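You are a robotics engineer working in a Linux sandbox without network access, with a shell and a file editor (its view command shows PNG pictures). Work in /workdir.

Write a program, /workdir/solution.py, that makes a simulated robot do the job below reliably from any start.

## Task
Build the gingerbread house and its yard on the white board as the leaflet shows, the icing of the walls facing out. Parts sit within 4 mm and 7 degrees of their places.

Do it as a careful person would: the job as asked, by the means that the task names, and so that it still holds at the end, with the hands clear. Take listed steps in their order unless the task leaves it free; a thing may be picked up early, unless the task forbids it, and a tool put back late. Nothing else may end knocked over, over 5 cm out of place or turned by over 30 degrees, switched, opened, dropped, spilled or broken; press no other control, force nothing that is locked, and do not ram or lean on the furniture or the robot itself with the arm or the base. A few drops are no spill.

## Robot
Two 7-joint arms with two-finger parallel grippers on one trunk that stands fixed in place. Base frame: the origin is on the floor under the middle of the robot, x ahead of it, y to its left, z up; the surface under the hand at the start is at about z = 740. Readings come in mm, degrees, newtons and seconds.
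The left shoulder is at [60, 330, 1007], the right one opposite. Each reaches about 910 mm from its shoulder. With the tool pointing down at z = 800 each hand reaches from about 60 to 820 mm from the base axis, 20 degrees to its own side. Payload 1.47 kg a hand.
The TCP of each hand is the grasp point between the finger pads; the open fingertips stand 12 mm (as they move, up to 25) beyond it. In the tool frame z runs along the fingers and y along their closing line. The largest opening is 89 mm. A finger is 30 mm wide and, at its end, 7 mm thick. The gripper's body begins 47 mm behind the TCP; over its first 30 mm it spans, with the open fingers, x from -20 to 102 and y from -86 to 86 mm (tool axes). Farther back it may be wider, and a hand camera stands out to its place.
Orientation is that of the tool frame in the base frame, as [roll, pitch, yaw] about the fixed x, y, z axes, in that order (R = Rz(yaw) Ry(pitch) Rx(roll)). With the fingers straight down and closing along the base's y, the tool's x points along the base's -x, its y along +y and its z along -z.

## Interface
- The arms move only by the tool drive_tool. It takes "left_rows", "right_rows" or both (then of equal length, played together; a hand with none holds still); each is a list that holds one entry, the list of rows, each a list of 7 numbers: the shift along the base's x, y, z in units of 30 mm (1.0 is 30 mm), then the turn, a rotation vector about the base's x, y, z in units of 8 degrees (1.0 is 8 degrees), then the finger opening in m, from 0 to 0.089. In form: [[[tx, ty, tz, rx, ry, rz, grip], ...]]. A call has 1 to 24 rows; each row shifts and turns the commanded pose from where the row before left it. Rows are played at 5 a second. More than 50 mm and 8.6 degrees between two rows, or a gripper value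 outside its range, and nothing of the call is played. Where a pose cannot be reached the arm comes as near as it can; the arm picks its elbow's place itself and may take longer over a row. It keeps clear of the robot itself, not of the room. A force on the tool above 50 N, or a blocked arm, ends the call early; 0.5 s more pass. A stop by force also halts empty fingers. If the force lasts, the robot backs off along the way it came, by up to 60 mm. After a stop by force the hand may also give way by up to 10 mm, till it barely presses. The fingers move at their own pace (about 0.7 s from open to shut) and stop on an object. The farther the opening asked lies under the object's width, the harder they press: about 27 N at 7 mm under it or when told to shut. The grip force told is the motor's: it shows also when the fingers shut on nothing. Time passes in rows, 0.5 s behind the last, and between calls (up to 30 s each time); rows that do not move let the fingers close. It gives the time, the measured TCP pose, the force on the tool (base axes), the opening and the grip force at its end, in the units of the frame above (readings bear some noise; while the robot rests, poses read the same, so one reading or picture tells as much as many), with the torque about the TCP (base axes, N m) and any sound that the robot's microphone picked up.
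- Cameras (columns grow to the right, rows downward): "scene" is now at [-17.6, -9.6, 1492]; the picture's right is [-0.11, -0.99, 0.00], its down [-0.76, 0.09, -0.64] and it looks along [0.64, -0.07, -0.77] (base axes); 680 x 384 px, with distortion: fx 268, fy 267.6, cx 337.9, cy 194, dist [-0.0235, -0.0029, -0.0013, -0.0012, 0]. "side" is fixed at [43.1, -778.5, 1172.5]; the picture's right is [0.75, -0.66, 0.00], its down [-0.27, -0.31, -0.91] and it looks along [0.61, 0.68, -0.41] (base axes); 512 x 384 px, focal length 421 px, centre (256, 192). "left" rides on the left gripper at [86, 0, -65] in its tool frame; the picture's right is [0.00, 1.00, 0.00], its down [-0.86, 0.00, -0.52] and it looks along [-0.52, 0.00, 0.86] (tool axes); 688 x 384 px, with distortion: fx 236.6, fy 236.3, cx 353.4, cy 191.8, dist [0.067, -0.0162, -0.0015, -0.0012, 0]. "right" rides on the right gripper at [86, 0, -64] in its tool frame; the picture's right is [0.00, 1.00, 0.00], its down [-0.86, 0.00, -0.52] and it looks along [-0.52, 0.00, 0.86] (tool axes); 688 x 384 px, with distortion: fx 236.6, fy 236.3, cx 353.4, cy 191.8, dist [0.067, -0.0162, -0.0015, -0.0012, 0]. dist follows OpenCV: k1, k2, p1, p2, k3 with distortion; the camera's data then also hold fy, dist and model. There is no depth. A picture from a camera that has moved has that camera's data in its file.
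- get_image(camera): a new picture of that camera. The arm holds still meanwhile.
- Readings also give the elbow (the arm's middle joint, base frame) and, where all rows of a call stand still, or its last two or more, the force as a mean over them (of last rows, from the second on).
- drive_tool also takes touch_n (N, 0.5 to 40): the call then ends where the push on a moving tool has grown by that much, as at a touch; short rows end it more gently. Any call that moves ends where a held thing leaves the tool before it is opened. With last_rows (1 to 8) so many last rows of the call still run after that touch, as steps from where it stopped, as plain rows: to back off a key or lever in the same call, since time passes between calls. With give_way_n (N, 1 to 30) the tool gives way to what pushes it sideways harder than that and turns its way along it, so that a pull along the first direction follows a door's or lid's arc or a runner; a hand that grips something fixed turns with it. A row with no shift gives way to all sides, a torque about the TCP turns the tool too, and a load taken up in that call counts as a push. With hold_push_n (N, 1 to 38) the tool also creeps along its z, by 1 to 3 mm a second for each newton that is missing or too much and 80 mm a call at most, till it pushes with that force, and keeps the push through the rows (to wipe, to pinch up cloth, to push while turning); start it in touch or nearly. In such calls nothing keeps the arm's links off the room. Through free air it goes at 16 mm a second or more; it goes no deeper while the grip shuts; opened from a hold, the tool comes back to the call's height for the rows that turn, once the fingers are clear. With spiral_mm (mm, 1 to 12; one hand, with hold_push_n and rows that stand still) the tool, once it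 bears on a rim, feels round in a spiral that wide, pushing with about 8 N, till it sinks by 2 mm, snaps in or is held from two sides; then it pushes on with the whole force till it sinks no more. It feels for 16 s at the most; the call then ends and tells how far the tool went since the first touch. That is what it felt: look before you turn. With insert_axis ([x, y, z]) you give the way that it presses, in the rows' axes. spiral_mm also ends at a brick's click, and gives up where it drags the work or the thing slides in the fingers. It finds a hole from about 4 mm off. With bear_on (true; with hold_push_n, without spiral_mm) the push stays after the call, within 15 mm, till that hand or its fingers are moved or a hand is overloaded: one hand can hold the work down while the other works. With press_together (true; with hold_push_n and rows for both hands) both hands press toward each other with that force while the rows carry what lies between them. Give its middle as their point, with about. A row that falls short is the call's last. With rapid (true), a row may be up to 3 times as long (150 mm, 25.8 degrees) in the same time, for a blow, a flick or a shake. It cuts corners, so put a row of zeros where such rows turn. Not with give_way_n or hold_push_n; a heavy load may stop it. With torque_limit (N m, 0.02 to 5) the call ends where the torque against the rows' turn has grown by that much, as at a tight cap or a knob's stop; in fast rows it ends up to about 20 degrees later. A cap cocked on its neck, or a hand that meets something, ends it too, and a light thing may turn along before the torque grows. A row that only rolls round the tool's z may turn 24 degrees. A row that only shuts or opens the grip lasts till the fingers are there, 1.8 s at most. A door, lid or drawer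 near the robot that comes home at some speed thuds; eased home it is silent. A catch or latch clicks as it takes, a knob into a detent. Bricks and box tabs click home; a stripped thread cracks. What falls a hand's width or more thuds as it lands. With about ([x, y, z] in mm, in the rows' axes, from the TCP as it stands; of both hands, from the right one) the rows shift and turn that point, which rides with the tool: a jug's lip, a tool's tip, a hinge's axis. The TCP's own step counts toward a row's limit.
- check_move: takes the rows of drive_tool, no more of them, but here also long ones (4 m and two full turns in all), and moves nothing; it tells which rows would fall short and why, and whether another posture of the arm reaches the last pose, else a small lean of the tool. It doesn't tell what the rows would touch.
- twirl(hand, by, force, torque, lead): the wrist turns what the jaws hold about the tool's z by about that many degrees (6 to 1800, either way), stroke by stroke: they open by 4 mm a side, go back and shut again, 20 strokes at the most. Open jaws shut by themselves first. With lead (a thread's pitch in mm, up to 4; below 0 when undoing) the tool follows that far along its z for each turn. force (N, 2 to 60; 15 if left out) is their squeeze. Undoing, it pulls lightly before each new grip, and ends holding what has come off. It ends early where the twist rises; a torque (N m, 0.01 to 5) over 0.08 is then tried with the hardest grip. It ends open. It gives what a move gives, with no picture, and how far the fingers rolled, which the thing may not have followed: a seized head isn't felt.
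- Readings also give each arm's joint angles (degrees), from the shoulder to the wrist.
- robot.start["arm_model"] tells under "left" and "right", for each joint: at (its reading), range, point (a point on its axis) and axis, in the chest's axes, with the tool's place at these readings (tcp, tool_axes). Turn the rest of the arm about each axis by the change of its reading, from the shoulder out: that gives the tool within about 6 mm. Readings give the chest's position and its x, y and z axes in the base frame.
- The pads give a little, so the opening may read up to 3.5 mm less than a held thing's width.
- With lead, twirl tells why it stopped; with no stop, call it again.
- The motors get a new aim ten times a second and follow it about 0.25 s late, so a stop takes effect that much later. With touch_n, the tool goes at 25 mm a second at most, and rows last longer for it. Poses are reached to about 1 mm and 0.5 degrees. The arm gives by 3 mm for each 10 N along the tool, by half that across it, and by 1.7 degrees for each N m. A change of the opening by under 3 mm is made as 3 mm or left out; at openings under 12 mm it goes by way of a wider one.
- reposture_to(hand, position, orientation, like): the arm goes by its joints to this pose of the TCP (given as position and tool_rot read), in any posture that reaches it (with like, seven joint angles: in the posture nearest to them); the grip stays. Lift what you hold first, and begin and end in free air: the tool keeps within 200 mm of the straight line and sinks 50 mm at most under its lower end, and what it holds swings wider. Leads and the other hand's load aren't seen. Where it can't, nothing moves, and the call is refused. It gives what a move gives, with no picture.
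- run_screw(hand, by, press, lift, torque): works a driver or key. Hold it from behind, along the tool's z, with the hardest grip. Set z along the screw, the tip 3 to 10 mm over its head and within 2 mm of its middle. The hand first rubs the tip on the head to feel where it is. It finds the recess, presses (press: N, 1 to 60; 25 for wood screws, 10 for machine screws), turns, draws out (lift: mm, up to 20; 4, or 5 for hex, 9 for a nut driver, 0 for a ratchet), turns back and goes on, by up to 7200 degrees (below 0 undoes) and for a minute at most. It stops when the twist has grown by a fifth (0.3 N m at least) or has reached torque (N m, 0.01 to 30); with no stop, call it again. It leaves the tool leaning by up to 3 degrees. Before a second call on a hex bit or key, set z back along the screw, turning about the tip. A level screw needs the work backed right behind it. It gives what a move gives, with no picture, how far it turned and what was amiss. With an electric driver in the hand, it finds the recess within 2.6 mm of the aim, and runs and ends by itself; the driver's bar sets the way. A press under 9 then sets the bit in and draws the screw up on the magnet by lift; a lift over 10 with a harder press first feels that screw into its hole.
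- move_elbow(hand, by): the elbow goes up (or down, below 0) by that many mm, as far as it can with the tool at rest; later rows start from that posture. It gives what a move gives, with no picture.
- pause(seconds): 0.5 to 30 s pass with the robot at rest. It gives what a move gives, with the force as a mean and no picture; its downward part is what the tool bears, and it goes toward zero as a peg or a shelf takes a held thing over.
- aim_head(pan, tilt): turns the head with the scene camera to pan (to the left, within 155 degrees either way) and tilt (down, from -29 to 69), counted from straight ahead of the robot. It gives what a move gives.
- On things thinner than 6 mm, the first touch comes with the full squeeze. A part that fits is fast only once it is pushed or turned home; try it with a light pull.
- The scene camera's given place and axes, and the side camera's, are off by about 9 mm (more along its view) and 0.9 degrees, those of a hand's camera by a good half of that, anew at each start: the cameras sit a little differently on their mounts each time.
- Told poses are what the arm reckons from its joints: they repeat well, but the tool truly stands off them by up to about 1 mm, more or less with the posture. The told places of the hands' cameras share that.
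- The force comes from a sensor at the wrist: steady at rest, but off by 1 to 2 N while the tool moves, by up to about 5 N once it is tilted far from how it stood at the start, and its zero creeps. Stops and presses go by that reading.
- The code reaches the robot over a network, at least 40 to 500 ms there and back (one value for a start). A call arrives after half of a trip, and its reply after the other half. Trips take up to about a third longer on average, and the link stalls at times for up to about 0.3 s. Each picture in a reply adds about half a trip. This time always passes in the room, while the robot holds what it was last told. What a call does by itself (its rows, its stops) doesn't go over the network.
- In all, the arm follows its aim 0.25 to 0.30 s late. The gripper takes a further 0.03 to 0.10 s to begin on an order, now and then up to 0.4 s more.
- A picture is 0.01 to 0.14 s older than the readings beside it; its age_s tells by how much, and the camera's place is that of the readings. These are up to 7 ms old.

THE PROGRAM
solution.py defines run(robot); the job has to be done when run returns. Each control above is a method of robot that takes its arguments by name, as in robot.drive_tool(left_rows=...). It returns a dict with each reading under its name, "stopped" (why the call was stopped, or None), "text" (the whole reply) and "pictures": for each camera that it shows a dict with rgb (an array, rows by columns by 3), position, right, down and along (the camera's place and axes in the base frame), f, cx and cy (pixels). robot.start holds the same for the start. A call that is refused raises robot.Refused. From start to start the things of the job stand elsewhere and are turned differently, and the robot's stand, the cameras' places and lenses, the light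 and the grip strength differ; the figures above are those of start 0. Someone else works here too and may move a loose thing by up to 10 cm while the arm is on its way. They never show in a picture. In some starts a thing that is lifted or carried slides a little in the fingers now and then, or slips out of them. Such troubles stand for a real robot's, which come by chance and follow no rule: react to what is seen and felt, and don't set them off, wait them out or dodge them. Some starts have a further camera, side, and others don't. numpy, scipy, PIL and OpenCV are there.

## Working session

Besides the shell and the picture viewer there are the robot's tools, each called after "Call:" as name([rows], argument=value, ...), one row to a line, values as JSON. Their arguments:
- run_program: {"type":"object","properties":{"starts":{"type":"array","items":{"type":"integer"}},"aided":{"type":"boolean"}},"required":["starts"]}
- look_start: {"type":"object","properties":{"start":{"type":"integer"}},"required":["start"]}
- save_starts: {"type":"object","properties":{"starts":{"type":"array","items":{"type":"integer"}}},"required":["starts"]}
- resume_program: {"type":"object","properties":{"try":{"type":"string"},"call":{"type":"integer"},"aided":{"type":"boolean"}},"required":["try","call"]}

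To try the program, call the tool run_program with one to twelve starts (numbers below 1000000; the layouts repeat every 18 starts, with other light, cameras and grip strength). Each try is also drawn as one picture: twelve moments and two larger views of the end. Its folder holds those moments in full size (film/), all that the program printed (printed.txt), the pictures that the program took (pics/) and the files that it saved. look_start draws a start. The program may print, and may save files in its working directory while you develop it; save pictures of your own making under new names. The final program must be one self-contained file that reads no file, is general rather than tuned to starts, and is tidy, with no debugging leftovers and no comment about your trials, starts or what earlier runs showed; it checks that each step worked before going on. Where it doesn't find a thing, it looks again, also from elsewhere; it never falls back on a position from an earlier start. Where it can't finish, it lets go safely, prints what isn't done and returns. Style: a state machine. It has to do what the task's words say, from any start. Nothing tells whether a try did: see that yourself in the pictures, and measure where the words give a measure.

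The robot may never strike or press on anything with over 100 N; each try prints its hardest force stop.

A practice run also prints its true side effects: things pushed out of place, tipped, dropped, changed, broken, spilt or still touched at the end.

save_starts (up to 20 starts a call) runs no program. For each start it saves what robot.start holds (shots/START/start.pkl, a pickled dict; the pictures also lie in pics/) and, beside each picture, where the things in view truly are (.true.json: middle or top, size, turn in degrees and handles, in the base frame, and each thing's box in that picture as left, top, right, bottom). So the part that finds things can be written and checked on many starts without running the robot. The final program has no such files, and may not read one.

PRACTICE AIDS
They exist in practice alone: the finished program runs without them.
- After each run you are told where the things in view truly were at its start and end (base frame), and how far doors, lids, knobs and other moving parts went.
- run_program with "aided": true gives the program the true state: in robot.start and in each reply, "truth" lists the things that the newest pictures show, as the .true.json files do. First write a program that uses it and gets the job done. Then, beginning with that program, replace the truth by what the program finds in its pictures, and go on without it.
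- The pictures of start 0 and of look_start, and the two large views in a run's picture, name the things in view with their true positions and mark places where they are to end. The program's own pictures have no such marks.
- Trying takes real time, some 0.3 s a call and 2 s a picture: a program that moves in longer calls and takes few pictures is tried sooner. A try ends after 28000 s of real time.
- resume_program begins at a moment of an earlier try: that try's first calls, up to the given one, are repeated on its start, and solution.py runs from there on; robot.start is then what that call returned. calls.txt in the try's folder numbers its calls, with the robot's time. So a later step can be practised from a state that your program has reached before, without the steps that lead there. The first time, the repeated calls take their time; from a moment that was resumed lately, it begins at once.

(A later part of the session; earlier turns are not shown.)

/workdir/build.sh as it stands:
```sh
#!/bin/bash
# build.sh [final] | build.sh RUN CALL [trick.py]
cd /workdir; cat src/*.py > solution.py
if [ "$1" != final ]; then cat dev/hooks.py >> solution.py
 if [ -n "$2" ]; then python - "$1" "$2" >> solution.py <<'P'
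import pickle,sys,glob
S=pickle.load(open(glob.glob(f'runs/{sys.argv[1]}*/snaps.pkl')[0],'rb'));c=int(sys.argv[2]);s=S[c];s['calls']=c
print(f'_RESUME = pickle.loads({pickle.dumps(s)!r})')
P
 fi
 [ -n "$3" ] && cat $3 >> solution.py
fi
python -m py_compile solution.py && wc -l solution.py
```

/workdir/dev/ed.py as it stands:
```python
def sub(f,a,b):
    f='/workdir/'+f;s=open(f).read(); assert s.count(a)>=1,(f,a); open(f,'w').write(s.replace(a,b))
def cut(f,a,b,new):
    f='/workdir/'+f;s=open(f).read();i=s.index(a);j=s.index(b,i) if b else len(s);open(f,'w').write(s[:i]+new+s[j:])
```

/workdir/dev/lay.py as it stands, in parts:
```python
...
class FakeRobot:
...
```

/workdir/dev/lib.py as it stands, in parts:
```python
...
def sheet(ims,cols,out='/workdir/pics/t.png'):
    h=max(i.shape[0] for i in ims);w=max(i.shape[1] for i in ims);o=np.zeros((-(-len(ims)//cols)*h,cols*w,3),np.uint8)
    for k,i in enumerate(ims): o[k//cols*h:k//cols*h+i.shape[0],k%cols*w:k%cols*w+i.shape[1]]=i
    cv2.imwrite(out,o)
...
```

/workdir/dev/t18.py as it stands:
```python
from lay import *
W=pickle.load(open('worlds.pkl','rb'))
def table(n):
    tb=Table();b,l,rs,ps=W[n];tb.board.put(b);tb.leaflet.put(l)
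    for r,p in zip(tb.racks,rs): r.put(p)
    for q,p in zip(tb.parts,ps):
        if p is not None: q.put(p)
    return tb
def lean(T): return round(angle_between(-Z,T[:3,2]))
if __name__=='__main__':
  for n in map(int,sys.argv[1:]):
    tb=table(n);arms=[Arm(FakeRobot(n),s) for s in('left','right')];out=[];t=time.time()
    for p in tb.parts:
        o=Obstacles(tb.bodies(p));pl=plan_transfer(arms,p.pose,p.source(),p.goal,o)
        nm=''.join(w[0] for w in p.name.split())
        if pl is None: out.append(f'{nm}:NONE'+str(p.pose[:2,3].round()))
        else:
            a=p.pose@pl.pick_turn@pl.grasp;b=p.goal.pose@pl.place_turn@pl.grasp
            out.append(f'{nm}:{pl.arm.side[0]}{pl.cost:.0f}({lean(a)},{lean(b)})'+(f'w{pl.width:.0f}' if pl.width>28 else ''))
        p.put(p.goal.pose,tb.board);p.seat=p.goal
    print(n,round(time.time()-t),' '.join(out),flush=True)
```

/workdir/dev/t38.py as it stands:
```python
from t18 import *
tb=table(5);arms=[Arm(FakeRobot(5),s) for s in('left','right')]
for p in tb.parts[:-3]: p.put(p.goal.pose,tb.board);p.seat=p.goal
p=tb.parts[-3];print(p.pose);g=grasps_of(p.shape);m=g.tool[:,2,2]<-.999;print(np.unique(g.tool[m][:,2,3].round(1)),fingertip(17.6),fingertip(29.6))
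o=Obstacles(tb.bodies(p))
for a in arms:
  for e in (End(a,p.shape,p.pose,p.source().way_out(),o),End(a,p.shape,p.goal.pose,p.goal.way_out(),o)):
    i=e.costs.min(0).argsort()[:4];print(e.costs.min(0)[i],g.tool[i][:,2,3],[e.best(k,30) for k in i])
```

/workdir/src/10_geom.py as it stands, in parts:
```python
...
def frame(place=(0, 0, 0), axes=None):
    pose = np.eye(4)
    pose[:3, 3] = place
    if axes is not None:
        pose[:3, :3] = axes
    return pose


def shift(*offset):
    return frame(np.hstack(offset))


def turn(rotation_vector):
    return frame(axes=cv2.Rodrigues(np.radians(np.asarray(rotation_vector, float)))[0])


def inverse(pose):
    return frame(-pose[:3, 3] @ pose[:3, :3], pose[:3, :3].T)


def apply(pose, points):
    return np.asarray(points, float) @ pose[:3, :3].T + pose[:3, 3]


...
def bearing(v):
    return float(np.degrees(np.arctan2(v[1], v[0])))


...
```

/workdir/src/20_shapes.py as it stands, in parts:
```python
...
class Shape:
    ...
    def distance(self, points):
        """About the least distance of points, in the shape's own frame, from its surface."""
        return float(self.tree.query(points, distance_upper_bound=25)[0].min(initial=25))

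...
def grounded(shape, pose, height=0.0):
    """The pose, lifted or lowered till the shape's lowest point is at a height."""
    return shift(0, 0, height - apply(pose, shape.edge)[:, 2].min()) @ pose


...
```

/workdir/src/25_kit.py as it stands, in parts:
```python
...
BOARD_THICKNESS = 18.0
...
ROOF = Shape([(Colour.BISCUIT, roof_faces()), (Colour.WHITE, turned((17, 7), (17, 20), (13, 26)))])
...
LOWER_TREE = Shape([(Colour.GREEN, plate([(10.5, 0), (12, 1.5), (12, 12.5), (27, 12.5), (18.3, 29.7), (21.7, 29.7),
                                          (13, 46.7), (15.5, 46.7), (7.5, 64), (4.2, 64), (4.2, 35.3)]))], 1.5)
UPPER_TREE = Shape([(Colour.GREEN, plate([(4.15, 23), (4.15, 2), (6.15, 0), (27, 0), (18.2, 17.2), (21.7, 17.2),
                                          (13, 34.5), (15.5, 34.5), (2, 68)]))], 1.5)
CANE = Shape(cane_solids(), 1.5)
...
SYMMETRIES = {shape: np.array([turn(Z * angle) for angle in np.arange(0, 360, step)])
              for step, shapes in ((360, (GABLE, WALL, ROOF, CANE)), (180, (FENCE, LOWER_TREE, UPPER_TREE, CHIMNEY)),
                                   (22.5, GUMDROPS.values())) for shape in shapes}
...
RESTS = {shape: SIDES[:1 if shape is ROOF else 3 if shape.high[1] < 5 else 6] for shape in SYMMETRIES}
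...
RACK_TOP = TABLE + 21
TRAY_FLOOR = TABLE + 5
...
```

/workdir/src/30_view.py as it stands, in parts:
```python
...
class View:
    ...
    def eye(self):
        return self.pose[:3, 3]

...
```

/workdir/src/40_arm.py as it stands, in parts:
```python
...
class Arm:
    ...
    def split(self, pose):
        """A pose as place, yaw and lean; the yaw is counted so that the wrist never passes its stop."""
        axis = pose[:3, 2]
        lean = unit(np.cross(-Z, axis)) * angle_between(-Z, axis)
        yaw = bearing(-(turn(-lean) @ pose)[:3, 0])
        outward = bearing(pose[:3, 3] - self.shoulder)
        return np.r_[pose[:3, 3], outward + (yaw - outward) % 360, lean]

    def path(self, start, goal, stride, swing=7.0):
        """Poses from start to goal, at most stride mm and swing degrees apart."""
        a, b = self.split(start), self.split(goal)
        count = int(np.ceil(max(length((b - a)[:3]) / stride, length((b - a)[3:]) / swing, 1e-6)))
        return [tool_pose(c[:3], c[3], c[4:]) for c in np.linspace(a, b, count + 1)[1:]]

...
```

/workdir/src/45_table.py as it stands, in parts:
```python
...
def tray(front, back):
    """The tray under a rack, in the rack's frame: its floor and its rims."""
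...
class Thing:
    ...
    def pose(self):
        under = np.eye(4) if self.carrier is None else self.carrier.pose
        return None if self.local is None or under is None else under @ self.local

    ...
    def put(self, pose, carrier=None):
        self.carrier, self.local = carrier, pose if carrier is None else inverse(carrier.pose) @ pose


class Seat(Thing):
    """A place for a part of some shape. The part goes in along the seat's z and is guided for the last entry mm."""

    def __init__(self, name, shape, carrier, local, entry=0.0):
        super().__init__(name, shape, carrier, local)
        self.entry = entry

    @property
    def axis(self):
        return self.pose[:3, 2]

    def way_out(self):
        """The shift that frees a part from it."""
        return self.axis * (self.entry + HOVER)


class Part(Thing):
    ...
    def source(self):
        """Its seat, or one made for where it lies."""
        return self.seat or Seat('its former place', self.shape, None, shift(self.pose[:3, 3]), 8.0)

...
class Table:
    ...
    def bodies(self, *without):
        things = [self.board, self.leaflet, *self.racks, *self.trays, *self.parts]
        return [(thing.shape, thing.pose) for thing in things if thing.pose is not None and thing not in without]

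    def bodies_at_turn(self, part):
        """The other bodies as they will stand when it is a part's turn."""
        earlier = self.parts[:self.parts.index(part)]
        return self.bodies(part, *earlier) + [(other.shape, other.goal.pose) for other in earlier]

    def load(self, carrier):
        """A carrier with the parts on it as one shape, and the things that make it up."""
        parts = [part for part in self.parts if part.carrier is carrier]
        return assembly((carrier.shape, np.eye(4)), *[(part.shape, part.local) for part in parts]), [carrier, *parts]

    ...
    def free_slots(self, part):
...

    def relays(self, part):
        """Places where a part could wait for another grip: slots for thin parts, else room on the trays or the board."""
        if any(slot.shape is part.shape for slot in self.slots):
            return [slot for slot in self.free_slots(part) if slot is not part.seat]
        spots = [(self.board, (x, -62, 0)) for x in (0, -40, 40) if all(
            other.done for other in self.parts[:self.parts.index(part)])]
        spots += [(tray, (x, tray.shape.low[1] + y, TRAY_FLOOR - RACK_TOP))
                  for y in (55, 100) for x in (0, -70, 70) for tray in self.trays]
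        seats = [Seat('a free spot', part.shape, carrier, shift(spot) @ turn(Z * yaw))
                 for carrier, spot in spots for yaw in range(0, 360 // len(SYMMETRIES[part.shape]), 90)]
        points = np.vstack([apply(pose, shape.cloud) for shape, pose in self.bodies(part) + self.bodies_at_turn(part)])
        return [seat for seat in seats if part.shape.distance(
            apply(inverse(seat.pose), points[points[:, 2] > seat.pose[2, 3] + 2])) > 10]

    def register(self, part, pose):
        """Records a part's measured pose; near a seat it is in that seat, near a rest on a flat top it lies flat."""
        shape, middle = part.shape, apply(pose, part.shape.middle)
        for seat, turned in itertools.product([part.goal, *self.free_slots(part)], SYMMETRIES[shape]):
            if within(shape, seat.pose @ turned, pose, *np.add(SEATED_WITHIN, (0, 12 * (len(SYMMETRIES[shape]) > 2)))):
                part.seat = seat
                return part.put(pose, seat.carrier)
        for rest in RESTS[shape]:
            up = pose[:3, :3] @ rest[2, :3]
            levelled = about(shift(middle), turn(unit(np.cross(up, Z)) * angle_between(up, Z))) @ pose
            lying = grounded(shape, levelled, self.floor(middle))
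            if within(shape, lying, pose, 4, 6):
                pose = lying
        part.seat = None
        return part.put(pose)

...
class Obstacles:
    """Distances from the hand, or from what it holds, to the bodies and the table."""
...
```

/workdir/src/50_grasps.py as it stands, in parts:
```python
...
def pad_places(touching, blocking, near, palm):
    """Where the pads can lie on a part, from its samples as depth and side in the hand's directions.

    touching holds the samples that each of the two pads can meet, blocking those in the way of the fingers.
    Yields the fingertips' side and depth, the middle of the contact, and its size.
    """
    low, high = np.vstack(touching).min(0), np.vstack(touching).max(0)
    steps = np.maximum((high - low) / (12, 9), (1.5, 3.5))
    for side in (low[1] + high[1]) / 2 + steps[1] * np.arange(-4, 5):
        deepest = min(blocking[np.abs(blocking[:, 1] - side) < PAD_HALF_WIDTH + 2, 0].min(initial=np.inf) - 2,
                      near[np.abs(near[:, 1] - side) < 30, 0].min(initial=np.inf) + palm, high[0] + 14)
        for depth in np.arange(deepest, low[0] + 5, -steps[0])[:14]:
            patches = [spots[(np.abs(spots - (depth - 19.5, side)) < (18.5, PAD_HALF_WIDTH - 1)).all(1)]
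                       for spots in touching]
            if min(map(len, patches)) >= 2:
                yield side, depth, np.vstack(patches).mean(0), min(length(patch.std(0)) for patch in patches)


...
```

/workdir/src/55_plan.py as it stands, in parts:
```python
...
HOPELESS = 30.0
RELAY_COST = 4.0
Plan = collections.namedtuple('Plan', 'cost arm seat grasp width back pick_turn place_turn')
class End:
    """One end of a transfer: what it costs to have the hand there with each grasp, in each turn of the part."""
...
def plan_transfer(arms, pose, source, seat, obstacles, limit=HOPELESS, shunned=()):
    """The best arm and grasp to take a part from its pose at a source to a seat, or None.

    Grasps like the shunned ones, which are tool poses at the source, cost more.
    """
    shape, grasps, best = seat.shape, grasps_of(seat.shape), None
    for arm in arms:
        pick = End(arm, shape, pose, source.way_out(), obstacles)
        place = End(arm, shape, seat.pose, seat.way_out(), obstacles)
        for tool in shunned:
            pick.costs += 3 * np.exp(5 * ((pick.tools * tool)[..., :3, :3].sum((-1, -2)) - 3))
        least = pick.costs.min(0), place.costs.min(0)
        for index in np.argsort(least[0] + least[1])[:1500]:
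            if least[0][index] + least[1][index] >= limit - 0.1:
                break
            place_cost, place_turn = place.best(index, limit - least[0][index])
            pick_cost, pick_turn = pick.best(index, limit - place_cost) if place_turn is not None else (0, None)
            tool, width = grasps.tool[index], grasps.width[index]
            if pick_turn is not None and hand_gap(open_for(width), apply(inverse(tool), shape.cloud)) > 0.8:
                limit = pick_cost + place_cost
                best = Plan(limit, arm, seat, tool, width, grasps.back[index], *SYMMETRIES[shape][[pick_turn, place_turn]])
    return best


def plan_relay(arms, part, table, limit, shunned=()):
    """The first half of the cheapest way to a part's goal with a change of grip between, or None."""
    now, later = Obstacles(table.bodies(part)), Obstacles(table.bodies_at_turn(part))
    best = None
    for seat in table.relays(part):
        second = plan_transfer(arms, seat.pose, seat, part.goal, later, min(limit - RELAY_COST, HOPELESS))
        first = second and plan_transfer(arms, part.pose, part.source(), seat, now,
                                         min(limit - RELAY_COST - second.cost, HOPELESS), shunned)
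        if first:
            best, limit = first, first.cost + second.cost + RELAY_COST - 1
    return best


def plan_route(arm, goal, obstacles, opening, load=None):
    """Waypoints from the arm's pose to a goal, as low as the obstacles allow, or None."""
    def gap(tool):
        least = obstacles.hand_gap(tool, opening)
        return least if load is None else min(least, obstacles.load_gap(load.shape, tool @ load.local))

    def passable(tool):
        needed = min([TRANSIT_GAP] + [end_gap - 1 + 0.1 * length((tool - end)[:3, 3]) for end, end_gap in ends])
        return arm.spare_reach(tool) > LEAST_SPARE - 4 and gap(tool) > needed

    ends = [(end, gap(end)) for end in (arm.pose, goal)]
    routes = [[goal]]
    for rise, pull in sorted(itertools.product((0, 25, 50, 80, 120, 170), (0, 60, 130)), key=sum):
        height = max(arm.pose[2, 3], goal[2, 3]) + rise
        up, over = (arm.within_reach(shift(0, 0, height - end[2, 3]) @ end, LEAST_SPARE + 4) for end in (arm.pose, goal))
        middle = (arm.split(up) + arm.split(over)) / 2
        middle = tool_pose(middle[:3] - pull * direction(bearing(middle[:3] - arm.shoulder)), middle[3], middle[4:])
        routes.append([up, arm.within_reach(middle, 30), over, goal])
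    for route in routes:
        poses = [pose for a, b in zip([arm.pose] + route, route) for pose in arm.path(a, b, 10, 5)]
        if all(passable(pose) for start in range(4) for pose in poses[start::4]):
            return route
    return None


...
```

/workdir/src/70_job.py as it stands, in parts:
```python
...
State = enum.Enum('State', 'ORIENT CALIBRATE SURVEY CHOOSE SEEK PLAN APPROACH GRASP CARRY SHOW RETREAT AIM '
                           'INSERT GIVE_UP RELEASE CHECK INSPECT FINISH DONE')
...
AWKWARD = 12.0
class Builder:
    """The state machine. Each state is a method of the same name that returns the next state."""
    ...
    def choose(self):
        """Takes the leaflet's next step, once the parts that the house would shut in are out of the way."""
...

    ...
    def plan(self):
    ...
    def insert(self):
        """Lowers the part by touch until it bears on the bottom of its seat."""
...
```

```bash
cd /workdir; sed -i 's/-steps\[0\])\[:14\]/-steps[0])[:16]/' src/50_grasps.py; cd dev; cat lay.py | head -40; (python t18.py 0 1 2 3 4 5 6 7 8 > /tmp/a.txt & python t18.py 9 10 11 12 13 14 15 16 17 > /tmp/b.txt; wait); cat /tmp/a.txt /tmp/b.txt
```

```text
from lib import *
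class FakeRobot:
    def __init__(s,n): s.start=pickle.load(open(f'/workdir/shots/{n}/start.pkl','rb'))
def truths(n):
    T={}
    for f in glob.glob(f'/workdir/shots/{n}/**/*.true.json',recursive=True):
        d=json.load(open(f));d=d if isinstance(d,list) else [v for v in d.values() if isinstance(v,list)][0]
        for t in d: T[t['name'],tuple(t['centre'])]=t
    return list(T.values())
if __name__=='__main__':
    print(glob.glob('/workdir/shots/3/**/*',recursive=True));print(open(glob.glob('/workdir/shots/3/**/*scene.true.json',recursive=True)[0]).read()[:400])
    for n in range(18): print(n,collections.Counter(t['name'].split()[-1][:4] for t in truths(n)).most_common())
    for sh,n in ((GABLE,'g'),(WALL,'w'),(ROOF,'r'),(CHIMNEY,'c'),(FENCE,'f'),(LOWER_TREE,'l'),(UPPER_TREE,'u'),(CANE,'ca'),(GUMDROPS[Colour.RED],'gum')):
        t=time.time();g=grasps_of(sh);print(n,len(g.tool),round(time.time()-t,1),collections.Counter(g.width.tolist()))
0 13 dg:l3(20,20) wg:l12(50,50) lw:l3(20,20) rw:l5(30,30) lr:l6(0,35) rr:r7(20,40) c:r2(0,0) lf:r3(10,10) rf:r3(10,10) llth:r1(0,0) rlth:r1(0,0) luth:r4(0,0) ruth:r4(0,0) lcc:r3(2,2) rcc:r4(2,2) rg:NONE[ 444. -473.] yg:NONE[ 838. -320.] pg:NONE[ 456. -239.]
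1 7 dg:l2(10,10) wg:l4(30,30) lw:l2(10,10) rw:l3(20,20) lr:l6(0,35) rr:l10(50,50) c:r2(0,0) lf:r3(10,10) rf:r3(10,10) llth:r1(0,0) rlth:r1(0,0) luth:r4(0,0) ruth:r4(0,0) lcc:r3(2,2) rcc:r4(2,2) rg:NONE[ 504. -463.] yg:NONE[ 814. -353.] pg:NONE[ 386. -281.]
2 8 dg:l1(0,0) wg:l2(10,10) lw:l1(0,0) rw:l2(0,0) lr:l7(0,35) rr:l8(30,38) c:r2(10,10) lf:r3(10,10) rf:r3(10,10) llth:r1(0,0) rlth:r1(0,0) luth:r4(0,0) ruth:r4(0,0) lcc:r3(2,2) rcc:r4(2,2) rg:NONE[ 753. -258.] yg:NONE[ 475. -349.] pg:NONE[ 417. -335.]
3 5 dg:l8(10,10)w76 wg:NONE[787. 410.] lw:l3(20,20) rw:l5(20,20) lr:l6(10,36) rr:l10(50,58) c:r3(20,20) lf:r7(30,30) rf:r3(10,10) llth:r2(10,10) rlth:r1(0,0) luth:r6(10,10) ruth:r5(0,0) lcc:r4(8,8) rcc:r5(8,8) rg:NONE[546.  15.] yg:NONE[ 545. -451.] pg:NONE[ 852. -204.]
4 7 dg:l1(0,0) wg:l3(30,30) lw:l1(0,0) rw:l2(10,10) lr:l8(0,35) rr:l8(30,38) c:l2(10,10) lf:r4(20,20) rf:r3(10,10) llth:r1(0,0) rlth:r1(0,0) luth:r4(0,0) ruth:r4(0,0) lcc:r3(2,2) rcc:r4(2,2) rg:NONE[ 580. -264.] yg:NONE[ 774. -473.] pg:NONE[502. -71.]
5 8 dg:l1(0,0) wg:l2(20,20) lw:l1(0,0) rw:l2(10,10) lr:l8(10,36) rr:r7(20,40) c:r2(0,0) lf:r3(10,10) rf:r3(10,10) llth:r1(0,0) rlth:r1(0,0) luth:r4(0,0) ruth:r4(0,0) lcc:r3(2,2) rcc:r4(12,12) rg:NONE[ 354. -167.] yg:NONE[ 423. -275.] pg:NONE[ 448. -471.]
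6 9 dg:l1(0,0) wg:l1(0,0) lw:l1(0,0) rw:l1(0,0) lr:l6(10,36) rr:l6(10,36) c:r2(0,0) lf:l3(10,10) rf:r3(10,10) llth:r1(0,0) rlth:r1(0,0) luth:r4(0,0) ruth:r4(0,0) lcc:r3(2,2) rcc:r4(12,12) rg:NONE[361. 240.] yg:NONE[ 431. -299.] pg:NONE[358. -50.]
7 7 dg:l2(10,10) wg:l2(10,10) lw:l1(0,0) rw:l1(0,0) lr:l8(0,35) rr:l8(30,38) c:r2(0,0) lf:r3(10,10) rf:r3(10,10) llth:r1(0,0) rlth:r1(0,0) luth:r4(0,0) ruth:r4(0,0) lcc:r3(2,2) rcc:r4(2,2) rg:NONE[ 484. -412.] yg:NONE[ 734. -285.] pg:NONE[730. -35.]
8 8 dg:l1(0,0) wg:l2(10,10) lw:l1(0,0) rw:l2(0,0) lr:l8(0,35) rr:r8(10,34) c:r2(0,0) lf:r3(10,10) rf:r3(10,10) llth:r1(0,0) rlth:r1(0,0) luth:r4(0,0) ruth:r4(0,0) lcc:r3(2,2) rcc:r4(2,2) rg:NONE[ 722. -287.] yg:NONE[ 577. -530.] pg:NONE[ 448. -402.]
9 15 dg:l1(0,0) wg:l2(10,10) lw:l1(0,0) rw:l2(10,10) lr:l7(0,35) rr:r6(0,35) c:r2(0,0) lf:r3(10,10) rf:r3(10,10) llth:r1(0,0) rlth:r1(0,0) luth:r4(0,0) ruth:r4(0,0) lcc:r3(2,2) rcc:r4(12,12) rg:NONE[ 420. -622.] yg:NONE[ 409. -322.] pg:NONE[ 297. -212.]
10 9 dg:l1(0,0) wg:l1(0,0) lw:l1(0,0) rw:l1(0,0) lr:l7(0,35) rr:r7(10,36) c:r2(20,20) lf:r3(10,10) rf:r3(10,10) llth:r1(0,0) rlth:r1(0,0) luth:r4(0,0) ruth:r4(0,0) lcc:r3(2,2) rcc:r4(2,2) rg:NONE[394. 160.] yg:NONE[ 426. -567.] pg:NONE[ 674. -549.]
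11 9 dg:l1(0,0) wg:l2(0,0) lw:l1(0,0) rw:l1(0,0) lr:l6(0,35) rr:r6(10,36) c:r3(20,20) lf:r3(10,10) rf:r3(10,10) llth:r1(0,0) rlth:r1(0,0) luth:r4(0,0) ruth:r4(0,0) lcc:r3(2,2) rcc:r4(12,12) rg:NONE[ 367. -204.] yg:NONE[ 813. -418.] pg:NONE[ 605. -628.]
12 8 dg:l2(0,0) wg:l2(10,10) lw:l1(0,0) rw:l2(0,0) lr:l7(0,35) rr:l8(30,38) c:l2(0,0) lf:r3(10,10) rf:r3(10,10) llth:r1(0,0) rlth:r1(0,0) luth:r4(0,0) ruth:r4(0,0) lcc:r3(2,2) rcc:r4(12,12) rg:NONE[ 341. -449.] yg:NONE[ 560. -545.] pg:NONE[ 719. -368.]
13 8 dg:l1(0,0) wg:l2(10,10) lw:l1(0,0) rw:l1(0,0) lr:l6(0,35) rr:l7(20,40) c:l2(0,0) lf:l3(10,10) rf:r3(10,10) llth:r1(0,0) rlth:r1(0,0) luth:r4(0,0) ruth:r4(0,0) lcc:r3(2,2) rcc:r4(2,2) rg:NONE[740. 585.] yg:NONE[ 514. -494.] pg:NONE[404.   7.]
14 6 dg:l2(10,10) wg:NONE[732. 390.] lw:l2(10,10) rw:l3(20,20) lr:l6(0,35) rr:r8(30,38) c:r2(10,10) lf:r3(20,20) rf:r3(10,10) llth:r1(0,0) rlth:r1(0,0) luth:r4(0,0) ruth:r4(0,0) lcc:r3(2,2) rcc:r4(2,2) rg:NONE[ 504. -331.] yg:NONE[ 459. -350.] pg:NONE[ 822. -229.]
15 5 dg:l8(10,10)w76 wg:NONE[816. 419.] lw:l3(20,20) rw:l5(20,20) lr:l7(20,40) rr:l8(30,38) c:l3(20,20) lf:l11(50,50) rf:r3(10,10) llth:r3(30,30) rlth:r1(0,0) luth:r9(40,40) ruth:r5(0,0) lcc:r7(18,18) rcc:r6(2,2) rg:NONE[ 609. -283.] yg:NONE[ 791. -529.] pg:NONE[ 605. -267.]
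16 9 dg:l1(0,0) wg:l1(0,0) lw:l1(0,0) rw:l1(0,0) lr:l6(0,35) rr:r6(10,36) c:l2(0,0) lf:r3(10,10) rf:r3(10,10) llth:r1(0,0) rlth:r1(0,0) luth:r4(0,0) ruth:r4(0,0) lcc:r3(2,2) rcc:r4(12,12) rg:NONE[ 433. -324.] yg:NONE[ 357. -321.] pg:NONE[ 781. -439.]
17 7 dg:l1(0,0) wg:l3(30,30) lw:l2(0,0) rw:l3(20,20) lr:l6(0,35) rr:r7(0,35) c:r2(0,0) lf:r3(10,10) rf:r3(10,10) llth:r1(0,0) rlth:r1(0,0) luth:r4(0,0) ruth:r4(0,0) lcc:r3(2,2) rcc:r4(12,12) rg:NONE[ 421. -513.] yg:NONE[ 769. -489.] pg:NONE[ 370. -147.]
```

```bash
cd /workdir; sed -i 's/low\[0\] + 5, -steps/low[0] + 3.5, -steps/' src/50_grasps.py; cd dev; python t38.py | head -7; (python t18.py 0 1 2 3 4 5 6 7 8 > /tmp/a.txt & python t18.py 9 10 11 12 13 14 15 16 17 > /tmp/b.txt; wait); cat /tmp/a.txt /tmp/b.txt | sed 's/ dg:.* rcc:/ /'
```

```text
[[   0.89    0.46    0.    354.43]
 [  -0.46    0.89    0.   -166.8 ]
 [   0.      0.      1.    740.  ]
 [   0.      0.      0.      1.  ]]
[11.  12.5 14.  15.5 17.  18.5 20.  21.5 23.  24.5 26.  27.5 29.  30.5] 24.999636362434252 24.649428176331362
[2.71 2.71 2.71 2.71] [27.5 27.5 26.  26. ] [(np.float64(3.119185826530259), np.int64(15)), (np.float64(3.119185826530259), np.int64(7)), (np.float64(3.951329038970417), np.int64(15)), (np.float64(3.951329038970417), np.int64(7))]
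[3.23 3.23 3.31 3.31] [30.5 30.5 30.5 30.5] [(np.float64(3.8461732752684306), np.int64(14)), (np.float64(3.8461732752684306), np.int64(6)), (np.float64(3.9322461444164474), np.int64(6)), (np.float64(3.9322461444164474), np.int64(14))]
0 13 r4(2,2) rg:r7(0,0) yg:r10(20,20) pg:r7(0,0)
1 7 r4(2,2) rg:r7(0,0) yg:r9(20,20) pg:r7(0,0)
2 9 r4(2,2) rg:r8(0,0) yg:r7(0,0) pg:r7(0,0)
3 6 r5(8,8) rg:r7(0,0) yg:r7(0,0) pg:NONE[ 852. -204.]
4 8 r4(2,2) rg:r7(0,0) yg:r9(10,10) pg:r11(0,0)
5 11 r4(12,12) rg:r7(0,0) yg:r7(0,0) pg:r7(0,0)
6 11 r4(12,12) rg:r8(0,0) yg:r7(0,0) pg:l7(0,0)
7 9 r4(2,2) rg:r7(0,0) yg:r7(0,0) pg:NONE[730. -35.]
8 10 r4(2,2) rg:r7(0,0) yg:r7(0,0) pg:r7(0,0)
9 17 r4(12,12) rg:r7(0,0) yg:r7(0,0) pg:l7(0,0)
10 11 r4(2,2) rg:r7(0,0) yg:r7(0,0) pg:r7(0,0)
11 10 r4(12,12) rg:r7(0,0) yg:r10(20,20) pg:r7(0,0)
12 10 r4(12,12) rg:r7(0,0) yg:r7(0,0) pg:r7(0,0)
13 9 r4(2,2) rg:NONE[740. 585.] yg:r7(0,0) pg:l7(0,0)
14 8 r4(2,2) rg:r8(0,0) yg:r7(0,0) pg:r11(20,20)
15 6 r6(2,2) rg:r9(10,10) yg:r9(20,20) pg:r7(0,0)
16 11 r4(12,12) rg:r7(0,0) yg:r7(0,0) pg:r9(10,10)
17 9 r4(12,12) rg:r7(0,0) yg:r9(10,10) pg:l7(0,0)
```

```bash
cd /workdir/dev; cat > t39.py <<'E'
from t18 import *
def sim(n,tb,verbose=True):
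    b=Builder(FakeRobot(n));b.table=tb;out=[];t=time.time()
    loose=[p for p in tb.parts if p.seat is None]
    b.early=[part for part in loose if part.shape is not ROOF and not plan_transfer(b.arms, part.pose, part.source(), part.goal, Obstacles(tb.bodies_at_turn(part)), AWKWARD)]
    ok=True
    while b.choose() is State.PLAN:
        p=b.part;s=b.plan();nm=''.join(w[0] for w in p.name.split())
        if s is State.CHOOSE: out.append(nm+':noearly');continue
        if s is State.FINISH: out.append(f'{nm}:NONE'+str(p.pose[:2,3].round()));p.put(p.goal.pose,tb.board);p.seat=p.goal;ok=False;continue
        pl=b.job;a=p.pose@pl.pick_turn@pl.grasp;c=pl.seat.pose@pl.place_turn@pl.grasp
        if pl.seat is not p.goal or pl.cost>8.5 or pl.width>28: out.append(f'{nm}:{pl.arm.side[0]}{pl.cost:.0f}({lean(a)},{lean(c)})'+(f'w{pl.width:.0f}' if pl.width>28 else '')+('' if pl.seat is p.goal else '>'+str(pl.seat.pose[:2,3].round())))
        tb.register(p,pl.seat.pose@pl.place_turn)
        if p in b.early: b.early.remove(p)
    print(n,round(time.time()-t),' '.join(out),flush=True);return ok
if __name__=='__main__':
  for n in map(int,sys.argv[1:]): sim(n,table(n))
E
(python t39.py 0 3 7 > /tmp/a.txt & python t39.py 13 14 15 > /tmp/b.txt; wait); cat /tmp/a.txt /tmp/b.txt
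```

```text
0 17 wg:l12(50,50) yg:r10(20,20)
3 19 pg:r10(30,30)>[ 593. -285.] dg:l8(10,10)w76 wg:NONE[787. 410.] rr:l10(50,58)
7 20 pg:l8(20,20)>[533. 346.]
13 83 rg:noearly rg:NONE[740. 585.]
14 11 wg:l2(0,0)>[737. 266.] wg:l9(20,20)w76 pg:r11(20,20)
15 9 dg:l8(10,10)w76 wg:NONE[816. 419.] lf:l11(50,50) luth:r9(40,40) rg:r9(10,10) yg:r9(20,20)
```

```bash
cd /workdir/dev; cat > t40.py <<'E'
from t18 import *
for n in range(18):
    tb=table(n);f=lambda t:f'({t.pose[0,3]:.0f},{t.pose[1,3]:.0f},{bearing(t.pose[:3,0]):.0f})'
    print(n,'board',f(tb.board),'hr',f(tb.racks[0]),'yr',f(tb.racks[1]),'wg',f(tb.parts[1]),f(tb.parts[1].goal))
ims=[cv2.resize(cv2.imread(glob.glob(f'/workdir/shots/{n}/**/*scene.png',recursive=True)[0]),None,fx=1.35,fy=1.35) for n in (3,15,13,14)];sheet(ims,2)
E
python t40.py
```

```text
0 board (631,-120,-96) hr (719,252,-98) yr (665,-435,-90) wg (751,310,-98) (716,-129,84)
1 board (606,-99,-91) hr (658,310,-92) yr (615,-385,-90) wg (685,371,-92) (691,-100,89)
2 board (590,12,-86) hr (666,364,-105) yr (615,-285,-90) wg (705,417,-105) (675,18,94)
3 board (703,2,-92) hr (756,352,-97) yr (715,-285,-90) wg (787,410,-97) (788,-1,88)
4 board (629,17,-95) hr (703,432,-89) yr (665,-285,-90) wg (726,495,-89) (714,10,85)
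5 board (547,-71,-103) hr (672,289,-102) yr (565,-385,-90) wg (709,344,-102) (630,-90,77)
6 board (567,31,-100) hr (599,362,-91) yr (565,-285,-90) wg (624,423,-91) (651,16,80)
7 board (577,-12,-89) hr (699,431,-63) yr (615,-335,-90) wg (693,497,-63) (662,-11,91)
8 board (568,-29,-92) hr (607,284,-100) yr (565,-335,-90) wg (641,341,-100) (653,-32,88)
9 board (522,-93,-92) hr (571,213,-93) yr (515,-385,-90) wg (598,273,-93) (607,-96,88)
10 board (529,-42,-87) hr (643,253,-97) yr (565,-335,-90) wg (675,311,-97) (614,-38,93)
11 board (536,-52,-92) hr (597,312,-89) yr (565,-385,-90) wg (620,375,-89) (621,-55,88)
12 board (559,-36,-95) hr (661,336,-114) yr (565,-335,-90) wg (708,383,-114) (644,-43,85)
13 board (604,74,-84) hr (702,461,-90) yr (615,-235,-90) wg (726,523,-90) (689,83,96)
14 board (640,-33,-100) hr (710,327,-88) yr (665,-335,-90) wg (732,390,-88) (724,-48,80)
15 board (722,45,-108) hr (774,368,-108) yr (715,-285,-90) wg (816,419,-108) (803,19,72)
16 board (528,-22,-90) hr (633,274,-100) yr (565,-335,-90) wg (668,331,-100) (613,-22,90)
17 board (547,-128,-100) hr (655,202,-94) yr (565,-435,-90) wg (684,263,-94) (631,-143,80)
```

View /workdir/pics/t.png

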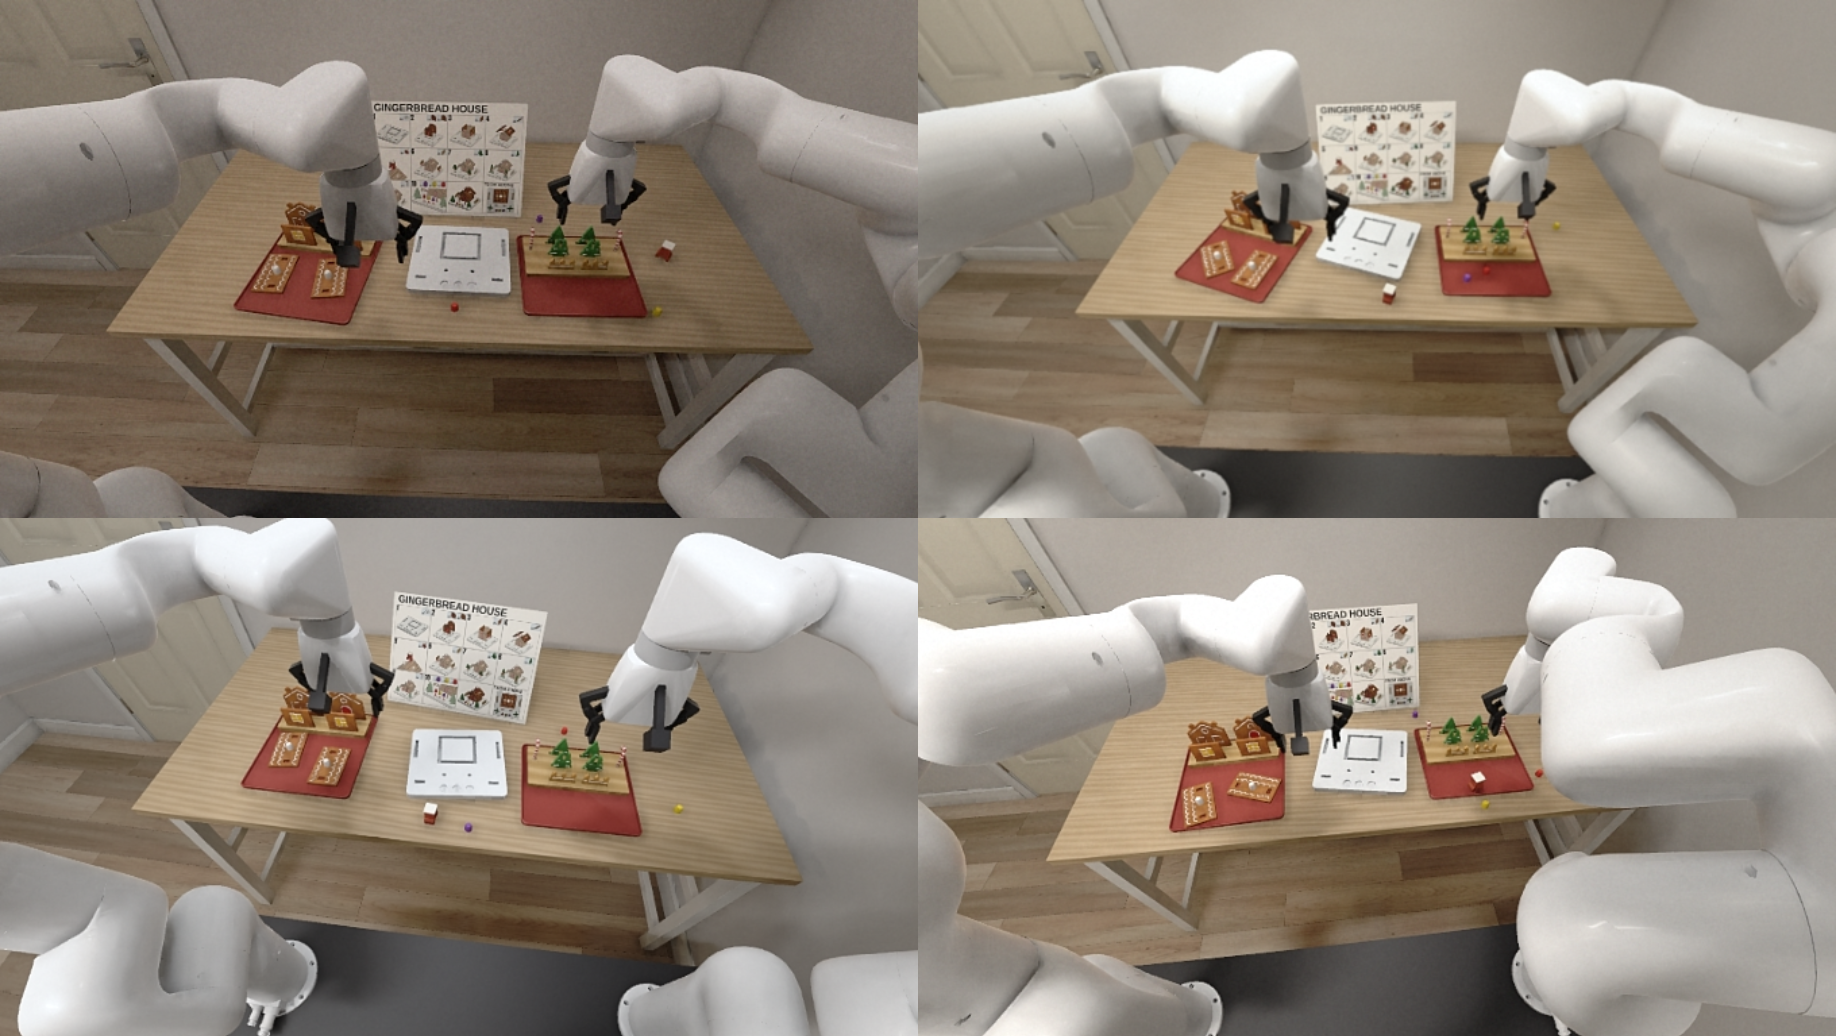

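```bash
cd /workdir; python - <<'E'
import sys;sys.path.insert(0,'dev')
from ed import *
f='src/45_table.py'
sub(f,'''    """A place for a part of some shape. The part goes in along the seat's z and is guided for the last entry mm."""

    def __init__(self, name, shape, carrier, local, entry=0.0):
        super().__init__(name, shape, carrier, local)
        self.entry = entry
''','''    """A place for a part of some shape. The part goes in along the seat's z and is guided for the last entry mm.

    rest is the part's pose in the seat's frame.
    """

    def __init__(self, name, shape, carrier, local, entry=0.0, rest=np.eye(4)):
        super().__init__(name, shape, carrier, local)
        self.entry, self.rest = entry, rest
''')
cut(f,"    def relays(self","    def register(",'''    def free_spots(self, part, rests):
        """Seats on the trays, on the board and in front of it where a part has room to rest in one of these ways."""
        shape = part.shape
        spots = [(tray, (x, tray.shape.low[1] + y, TRAY_FLOOR - RACK_TOP))
                 for y in (55, 100) for x in (0, -70, 70) for tray in self.trays]
        spots += [(self.board, (x, -155, -BOARD_THICKNESS)) for x in (0, -70, 70)]
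        if all(other.done for other in self.parts[:self.parts.index(part)]):
            spots += [(self.board, (x, -62, 0)) for x in (0, -40, 40)]
        rests = [grounded(shape, rest @ shift(-shape.middle)) for rest in rests]
        seats = [Seat('a free spot', shape, carrier, shift(spot) @ turn(Z * yaw), 0, rest) for carrier, spot in spots
                 for rest in rests for yaw in range(0, 360 if rest[2, 2] < 1 else 360 // len(SYMMETRIES[shape]), 90)]
        points = np.vstack([apply(pose, body.cloud) for body, pose in self.bodies(part) + self.bodies_at_turn(part)])
        points = {height: points[points[:, 2] > height + 2] for height in {seat.pose[2, 3] for seat in seats}}
        return [seat for seat in seats if shape.distance(apply(inverse(seat.pose @ seat.rest), points[seat.pose[2, 3]])) > 10]

''')
f='src/55_plan.py'
sub(f,"place = End(arm, shape, seat.pose, seat","place = End(arm, shape, seat.pose @ seat.rest, seat")
sub(f,"best = Plan(limit, arm, seat, tool, width, grasps.back[index], *SYMMETRIES[shape][[pick_turn, place_turn]])",
"""best = Plan(limit, arm, seat, tool, width, grasps.back[index],
                            SYMMETRIES[shape][pick_turn], seat.rest @ SYMMETRIES[shape][place_turn])""")
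cut(f,"def plan_relay(","def plan_route(",'''def relays(part, table):
    """Kinds of places where a part can wait for another grip, the safest first.

    Yields their extra cost, their seats, and the seats that the part may go on to.
    """
    slots = [slot for slot in table.free_slots(part) if slot is not part.seat]
    upright, *lying = RESTS[part.shape]
    yield RELAY_COST, slots, [part.goal]
    if part.shape not in (CANE, LOWER_TREE, UPPER_TREE):
        yield RELAY_COST * (3 if part.shape.high[1] < 5 else 1), table.free_spots(part, [upright]), [part.goal]
    if part.seat is None and part.pose[2, 2] < 0.9:
        yield RELAY_COST * 2, table.free_spots(part, lying), [part.goal, *slots[:1], *slots[-1:]]


def plan_relay(arms, part, table, limit, shunned=()):
    """The first leg of the cheapest way to a part's goal with a change of grip between, or None."""
    now, later = Obstacles(table.bodies(part)), Obstacles(table.bodies_at_turn(part))
    best = None
    for extra, seats, ends in relays(part, table):
        for end, seat in itertools.product(ends, seats):
            first = plan_transfer(arms, part.pose, part.source(), seat, now, min(limit - extra, HOPELESS), shunned)
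            second = first and plan_transfer(arms, seat.pose @ seat.rest, seat, end, later,
                                             min(limit - extra - first.cost, HOPELESS))
            if second:
                best, limit = first, first.cost + second.cost + extra - 1
        if best:
            break
    return best


''')
E
cd dev; python - <<'E'
import pickle,numpy as np
W=pickle.load(open('worlds.pkl','rb'));print(len(W[13][3]));W[13][3][15][:3,3]=(775,-175,740);pickle.dump(W,open('worlds.pkl','wb'))
E
(python t39.py 0 3 7 > /tmp/a.txt & python t39.py 13 14 15 > /tmp/b.txt; wait); cat /tmp/a.txt /tmp/b.txt
```

```text
18
0 20 wg:l12(50,50) yg:r10(20,20)
3 23 pg:r10(30,30)>[ 593. -285.] dg:l8(10,10)w76 wg:l5(30,30)>[ 593. -215.] wg:l10(30,30)w76 rr:l10(50,58)
7 29 pg:l8(20,20)>[533. 346.]
13 21 rg:r9(10,10)
14 13 wg:l2(0,0)>[737. 266.] wg:l9(20,20)w76 pg:r11(20,20)
15 11 dg:l8(10,10)w76 wg:l5(40,40)>[575.  93.] lf:l11(50,50) luth:r9(40,40) rg:r9(10,10) yg:r9(20,20)
```

```bash
cd /workdir; ./build.sh
```

```text
2058 solution.py
```

Call:
run_program(starts=[21,33,32], aided=true)

```text
start 21: the program ran to its end; ended at 1326 s after 632 calls; force stops 0; side effects: none; picture: runs/017_start21/film.png
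truly, at the start (base frame, mm): snow board middle [703.0, 2.0, 749.0], turned -92.0 degrees; window gable middle [788.0, 410.0, 802.0], turned -97.0 degrees; door gable middle [772.0, 287.0, 802.0], turned -97.0 degrees; gingerbread wall middle [740.0, 416.0, 783.0], turned -97.0 degrees; gingerbread roof middle [643.0, 455.0, 758.0], turned 88.0 degrees; tree lower half middle [715.0, -245.0, 781.0], turned -90.0 degrees; tree upper half middle [760.0, -245.0, 783.0], turned -90.0 degrees; biscuit fence middle [670.0, -245.0, 769.0], turned -90.0 degrees; candy cane middle [746.0, -177.0, 782.0], turned 0.0 degrees; gingerbread wall middle [724.0, 293.0, 783.0], turned -97.0 degrees; gingerbread roof middle [632.0, 315.0, 758.0], turned -84.0 degrees; tree lower half middle [715.0, -325.0, 781.0], turned -90.0 degrees; tree upper half middle [760.0, -325.0, 783.0], turned -90.0 degrees; biscuit fence middle [670.0, -325.0, 769.0], turned -90.0 degrees; candy cane middle [746.0, -393.0, 782.0], turned 0.0 degrees; biscuit chimney middle [733.0, -520.0, 762.0], turned 53.0 degrees
truly, at the end (base frame, mm): snow board middle [703.0, 2.0, 749.0], turned -92.0 degrees; window gable middle [788.0, 0.0, 800.0], turned 88.0 degrees; door gable middle [699.0, 3.0, 800.0], turned -92.0 degrees; gingerbread wall middle [745.0, 48.0, 781.0], turned 179.0 degrees; gingerbread roof middle [745.0, 42.0, 842.0], turned 88.0 degrees; tree lower half middle [634.0, 96.0, 779.0], turned -91.0 degrees; tree upper half middle [634.0, 97.0, 793.0], turned 179.0 degrees; biscuit fence middle [747.0, 111.0, 768.0], turned -2.0 degrees; candy cane middle [657.0, 48.0, 782.0], turned 88.0 degrees; gingerbread wall middle [743.0, -46.0, 781.0], turned -1.0 degrees; gingerbread roof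 middle [742.0, -39.0, 842.0], turned -92.0 degrees; tree lower half middle [628.0, -87.0, 779.0], turned -92.0 degrees; tree upper half middle [628.0, -88.0, 793.0], turned 178.0 degrees; biscuit fence middle [740.0, -108.0, 768.0], turned 178.0 degrees; candy cane middle [654.0, -41.0, 782.0], turned -92.0 degrees; biscuit chimney middle [743.0, 2.0, 875.0], turned 88.0 degrees
The house and its yard are built.

start 33: the program ran to its end; ended at 1224 s after 662 calls; force stops 0; side effects: none; picture: runs/017_start33/film.png
truly, at the start (base frame, mm): snow board middle [722.0, 45.0, 749.0], turned -108.0 degrees; window gable middle [817.0, 418.0, 802.0], turned -108.0 degrees; door gable middle [778.0, 301.0, 802.0], turned -108.0 degrees; gingerbread wall middle [771.0, 434.0, 783.0], turned -108.0 degrees; gingerbread roof middle [648.0, 473.0, 758.0], turned 117.0 degrees; tree lower half middle [715.0, -245.0, 781.0], turned -90.0 degrees; tree upper half middle [760.0, -245.0, 783.0], turned -90.0 degrees; biscuit fence middle [670.0, -245.0, 769.0], turned -90.0 degrees; candy cane middle [746.0, -177.0, 782.0], turned 0.0 degrees; gingerbread wall middle [732.0, 316.0, 783.0], turned -108.0 degrees; gingerbread roof middle [613.0, 356.0, 758.0], turned -108.0 degrees; tree lower half middle [715.0, -325.0, 781.0], turned -90.0 degrees; tree upper half middle [760.0, -325.0, 783.0], turned -90.0 degrees; biscuit fence middle [670.0, -325.0, 769.0], turned -90.0 degrees; candy cane middle [746.0, -393.0, 782.0], turned 0.0 degrees; biscuit chimney middle [525.0, -9.0, 762.0], turned 158.0 degrees
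truly, at the end (base frame, mm): snow board middle [722.0, 45.0, 749.0], turned -108.0 degrees; window gable middle [803.0, 19.0, 800.0], turned 72.0 degrees; door gable middle [718.0, 47.0, 800.0], turned -108.0 degrees; gingerbread wall middle [774.0, 76.0, 781.0], turned 162.0 degrees; gingerbread roof middle [774.0, 72.0, 842.0], turned 72.0 degrees; tree lower half middle [715.0, -245.0, 781.0], turned -90.0 degrees; tree upper half middle [760.0, -245.0, 783.0], turned -90.0 degrees; biscuit fence middle [670.0, -244.0, 769.0], turned -90.0 degrees; candy cane middle [746.0, -177.0, 782.0], turned 0.0 degrees; gingerbread wall middle [746.0, -11.0, 781.0], turned -18.0 degrees; gingerbread roof middle [747.0, -5.0, 842.0], turned -108.0 degrees; tree lower half middle [715.0, -325.0, 781.0], turned -90.0 degrees; tree upper half middle [760.0, -325.0, 783.0], turned -90.0 degrees; biscuit fence middle [670.0, -325.0, 769.0], turned -90.0 degrees; candy cane middle [746.0, -393.0, 782.0], turned 0.0 degrees; biscuit chimney middle [760.0, 33.0, 875.0], turned -108.0 degrees
Not in place: left fence, right fence, left lower tree half, right lower tree half, left upper tree half, right upper tree half, left candy cane, right candy cane, red gumdrop, yellow gumdrop, purple gumdrop

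start 32: the program ran to its end; ended at 1170 s after 535 calls; force stops 0; side effects: none; picture: runs/017_start32/film.png
truly, at the start (base frame, mm): snow board middle [640.0, -33.0, 749.0], turned -100.0 degrees; window gable middle [732.0, 390.0, 802.0], turned -88.0 degrees; door gable middle [737.0, 266.0, 802.0], turned -88.0 degrees; gingerbread wall middle [684.0, 388.0, 783.0], turned -88.0 degrees; gingerbread roof middle [537.0, 398.0, 758.0], turned 106.0 degrees; tree lower half middle [665.0, -295.0, 781.0], turned -90.0 degrees; tree upper half middle [710.0, -295.0, 783.0], turned -90.0 degrees; biscuit fence middle [620.0, -295.0, 769.0], turned -90.0 degrees; candy cane middle [696.0, -227.0, 782.0], turned 0.0 degrees; gingerbread wall middle [689.0, 264.0, 783.0], turned -88.0 degrees; gingerbread roof middle [576.0, 260.0, 758.0], turned -19.0 degrees; tree lower half middle [665.0, -375.0, 781.0], turned -90.0 degrees; tree upper half middle [710.0, -375.0, 783.0], turned -90.0 degrees; biscuit fence middle [620.0, -375.0, 769.0], turned -90.0 degrees; candy cane middle [696.0, -443.0, 782.0], turned 0.0 degrees; biscuit chimney middle [512.0, -320.0, 767.0], turned -74.0 degrees
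truly, at the end (base frame, mm): snow board middle [640.0, -33.0, 749.0], turned -100.0 degrees; window gable middle [723.0, -47.0, 800.0], turned 80.0 degrees; door gable middle [635.0, -32.0, 800.0], turned -100.0 degrees; gingerbread wall middle [687.0, 5.0, 781.0], turned 170.0 degrees; gingerbread roof middle [687.0, 1.0, 842.0], turned 80.0 degrees; tree lower half middle [585.0, 70.0, 779.0], turned -100.0 degrees; tree upper half middle [585.0, 70.0, 793.0], turned 170.0 degrees; biscuit fence middle [697.0, 68.0, 768.0], turned 170.0 degrees; candy cane middle [599.0, 19.0, 782.0], turned 80.0 degrees; gingerbread wall middle [671.0, -86.0, 781.0], turned -10.0 degrees; gingerbread roof middle [671.0, -80.0, 842.0], turned -100.0 degrees; tree lower half middle [553.0, -111.0, 779.0], turned 80.0 degrees; tree upper half middle [553.0, -111.0, 793.0], turned -10.0 degrees; biscuit fence middle [660.0, -148.0, 768.0], turned -10.0 degrees; candy cane middle [585.0, -68.0, 782.0], turned -100.0 degrees; biscuit chimney middle [679.0, -40.0, 875.0], turned -100.0 degrees
The house and its yard are built.
```

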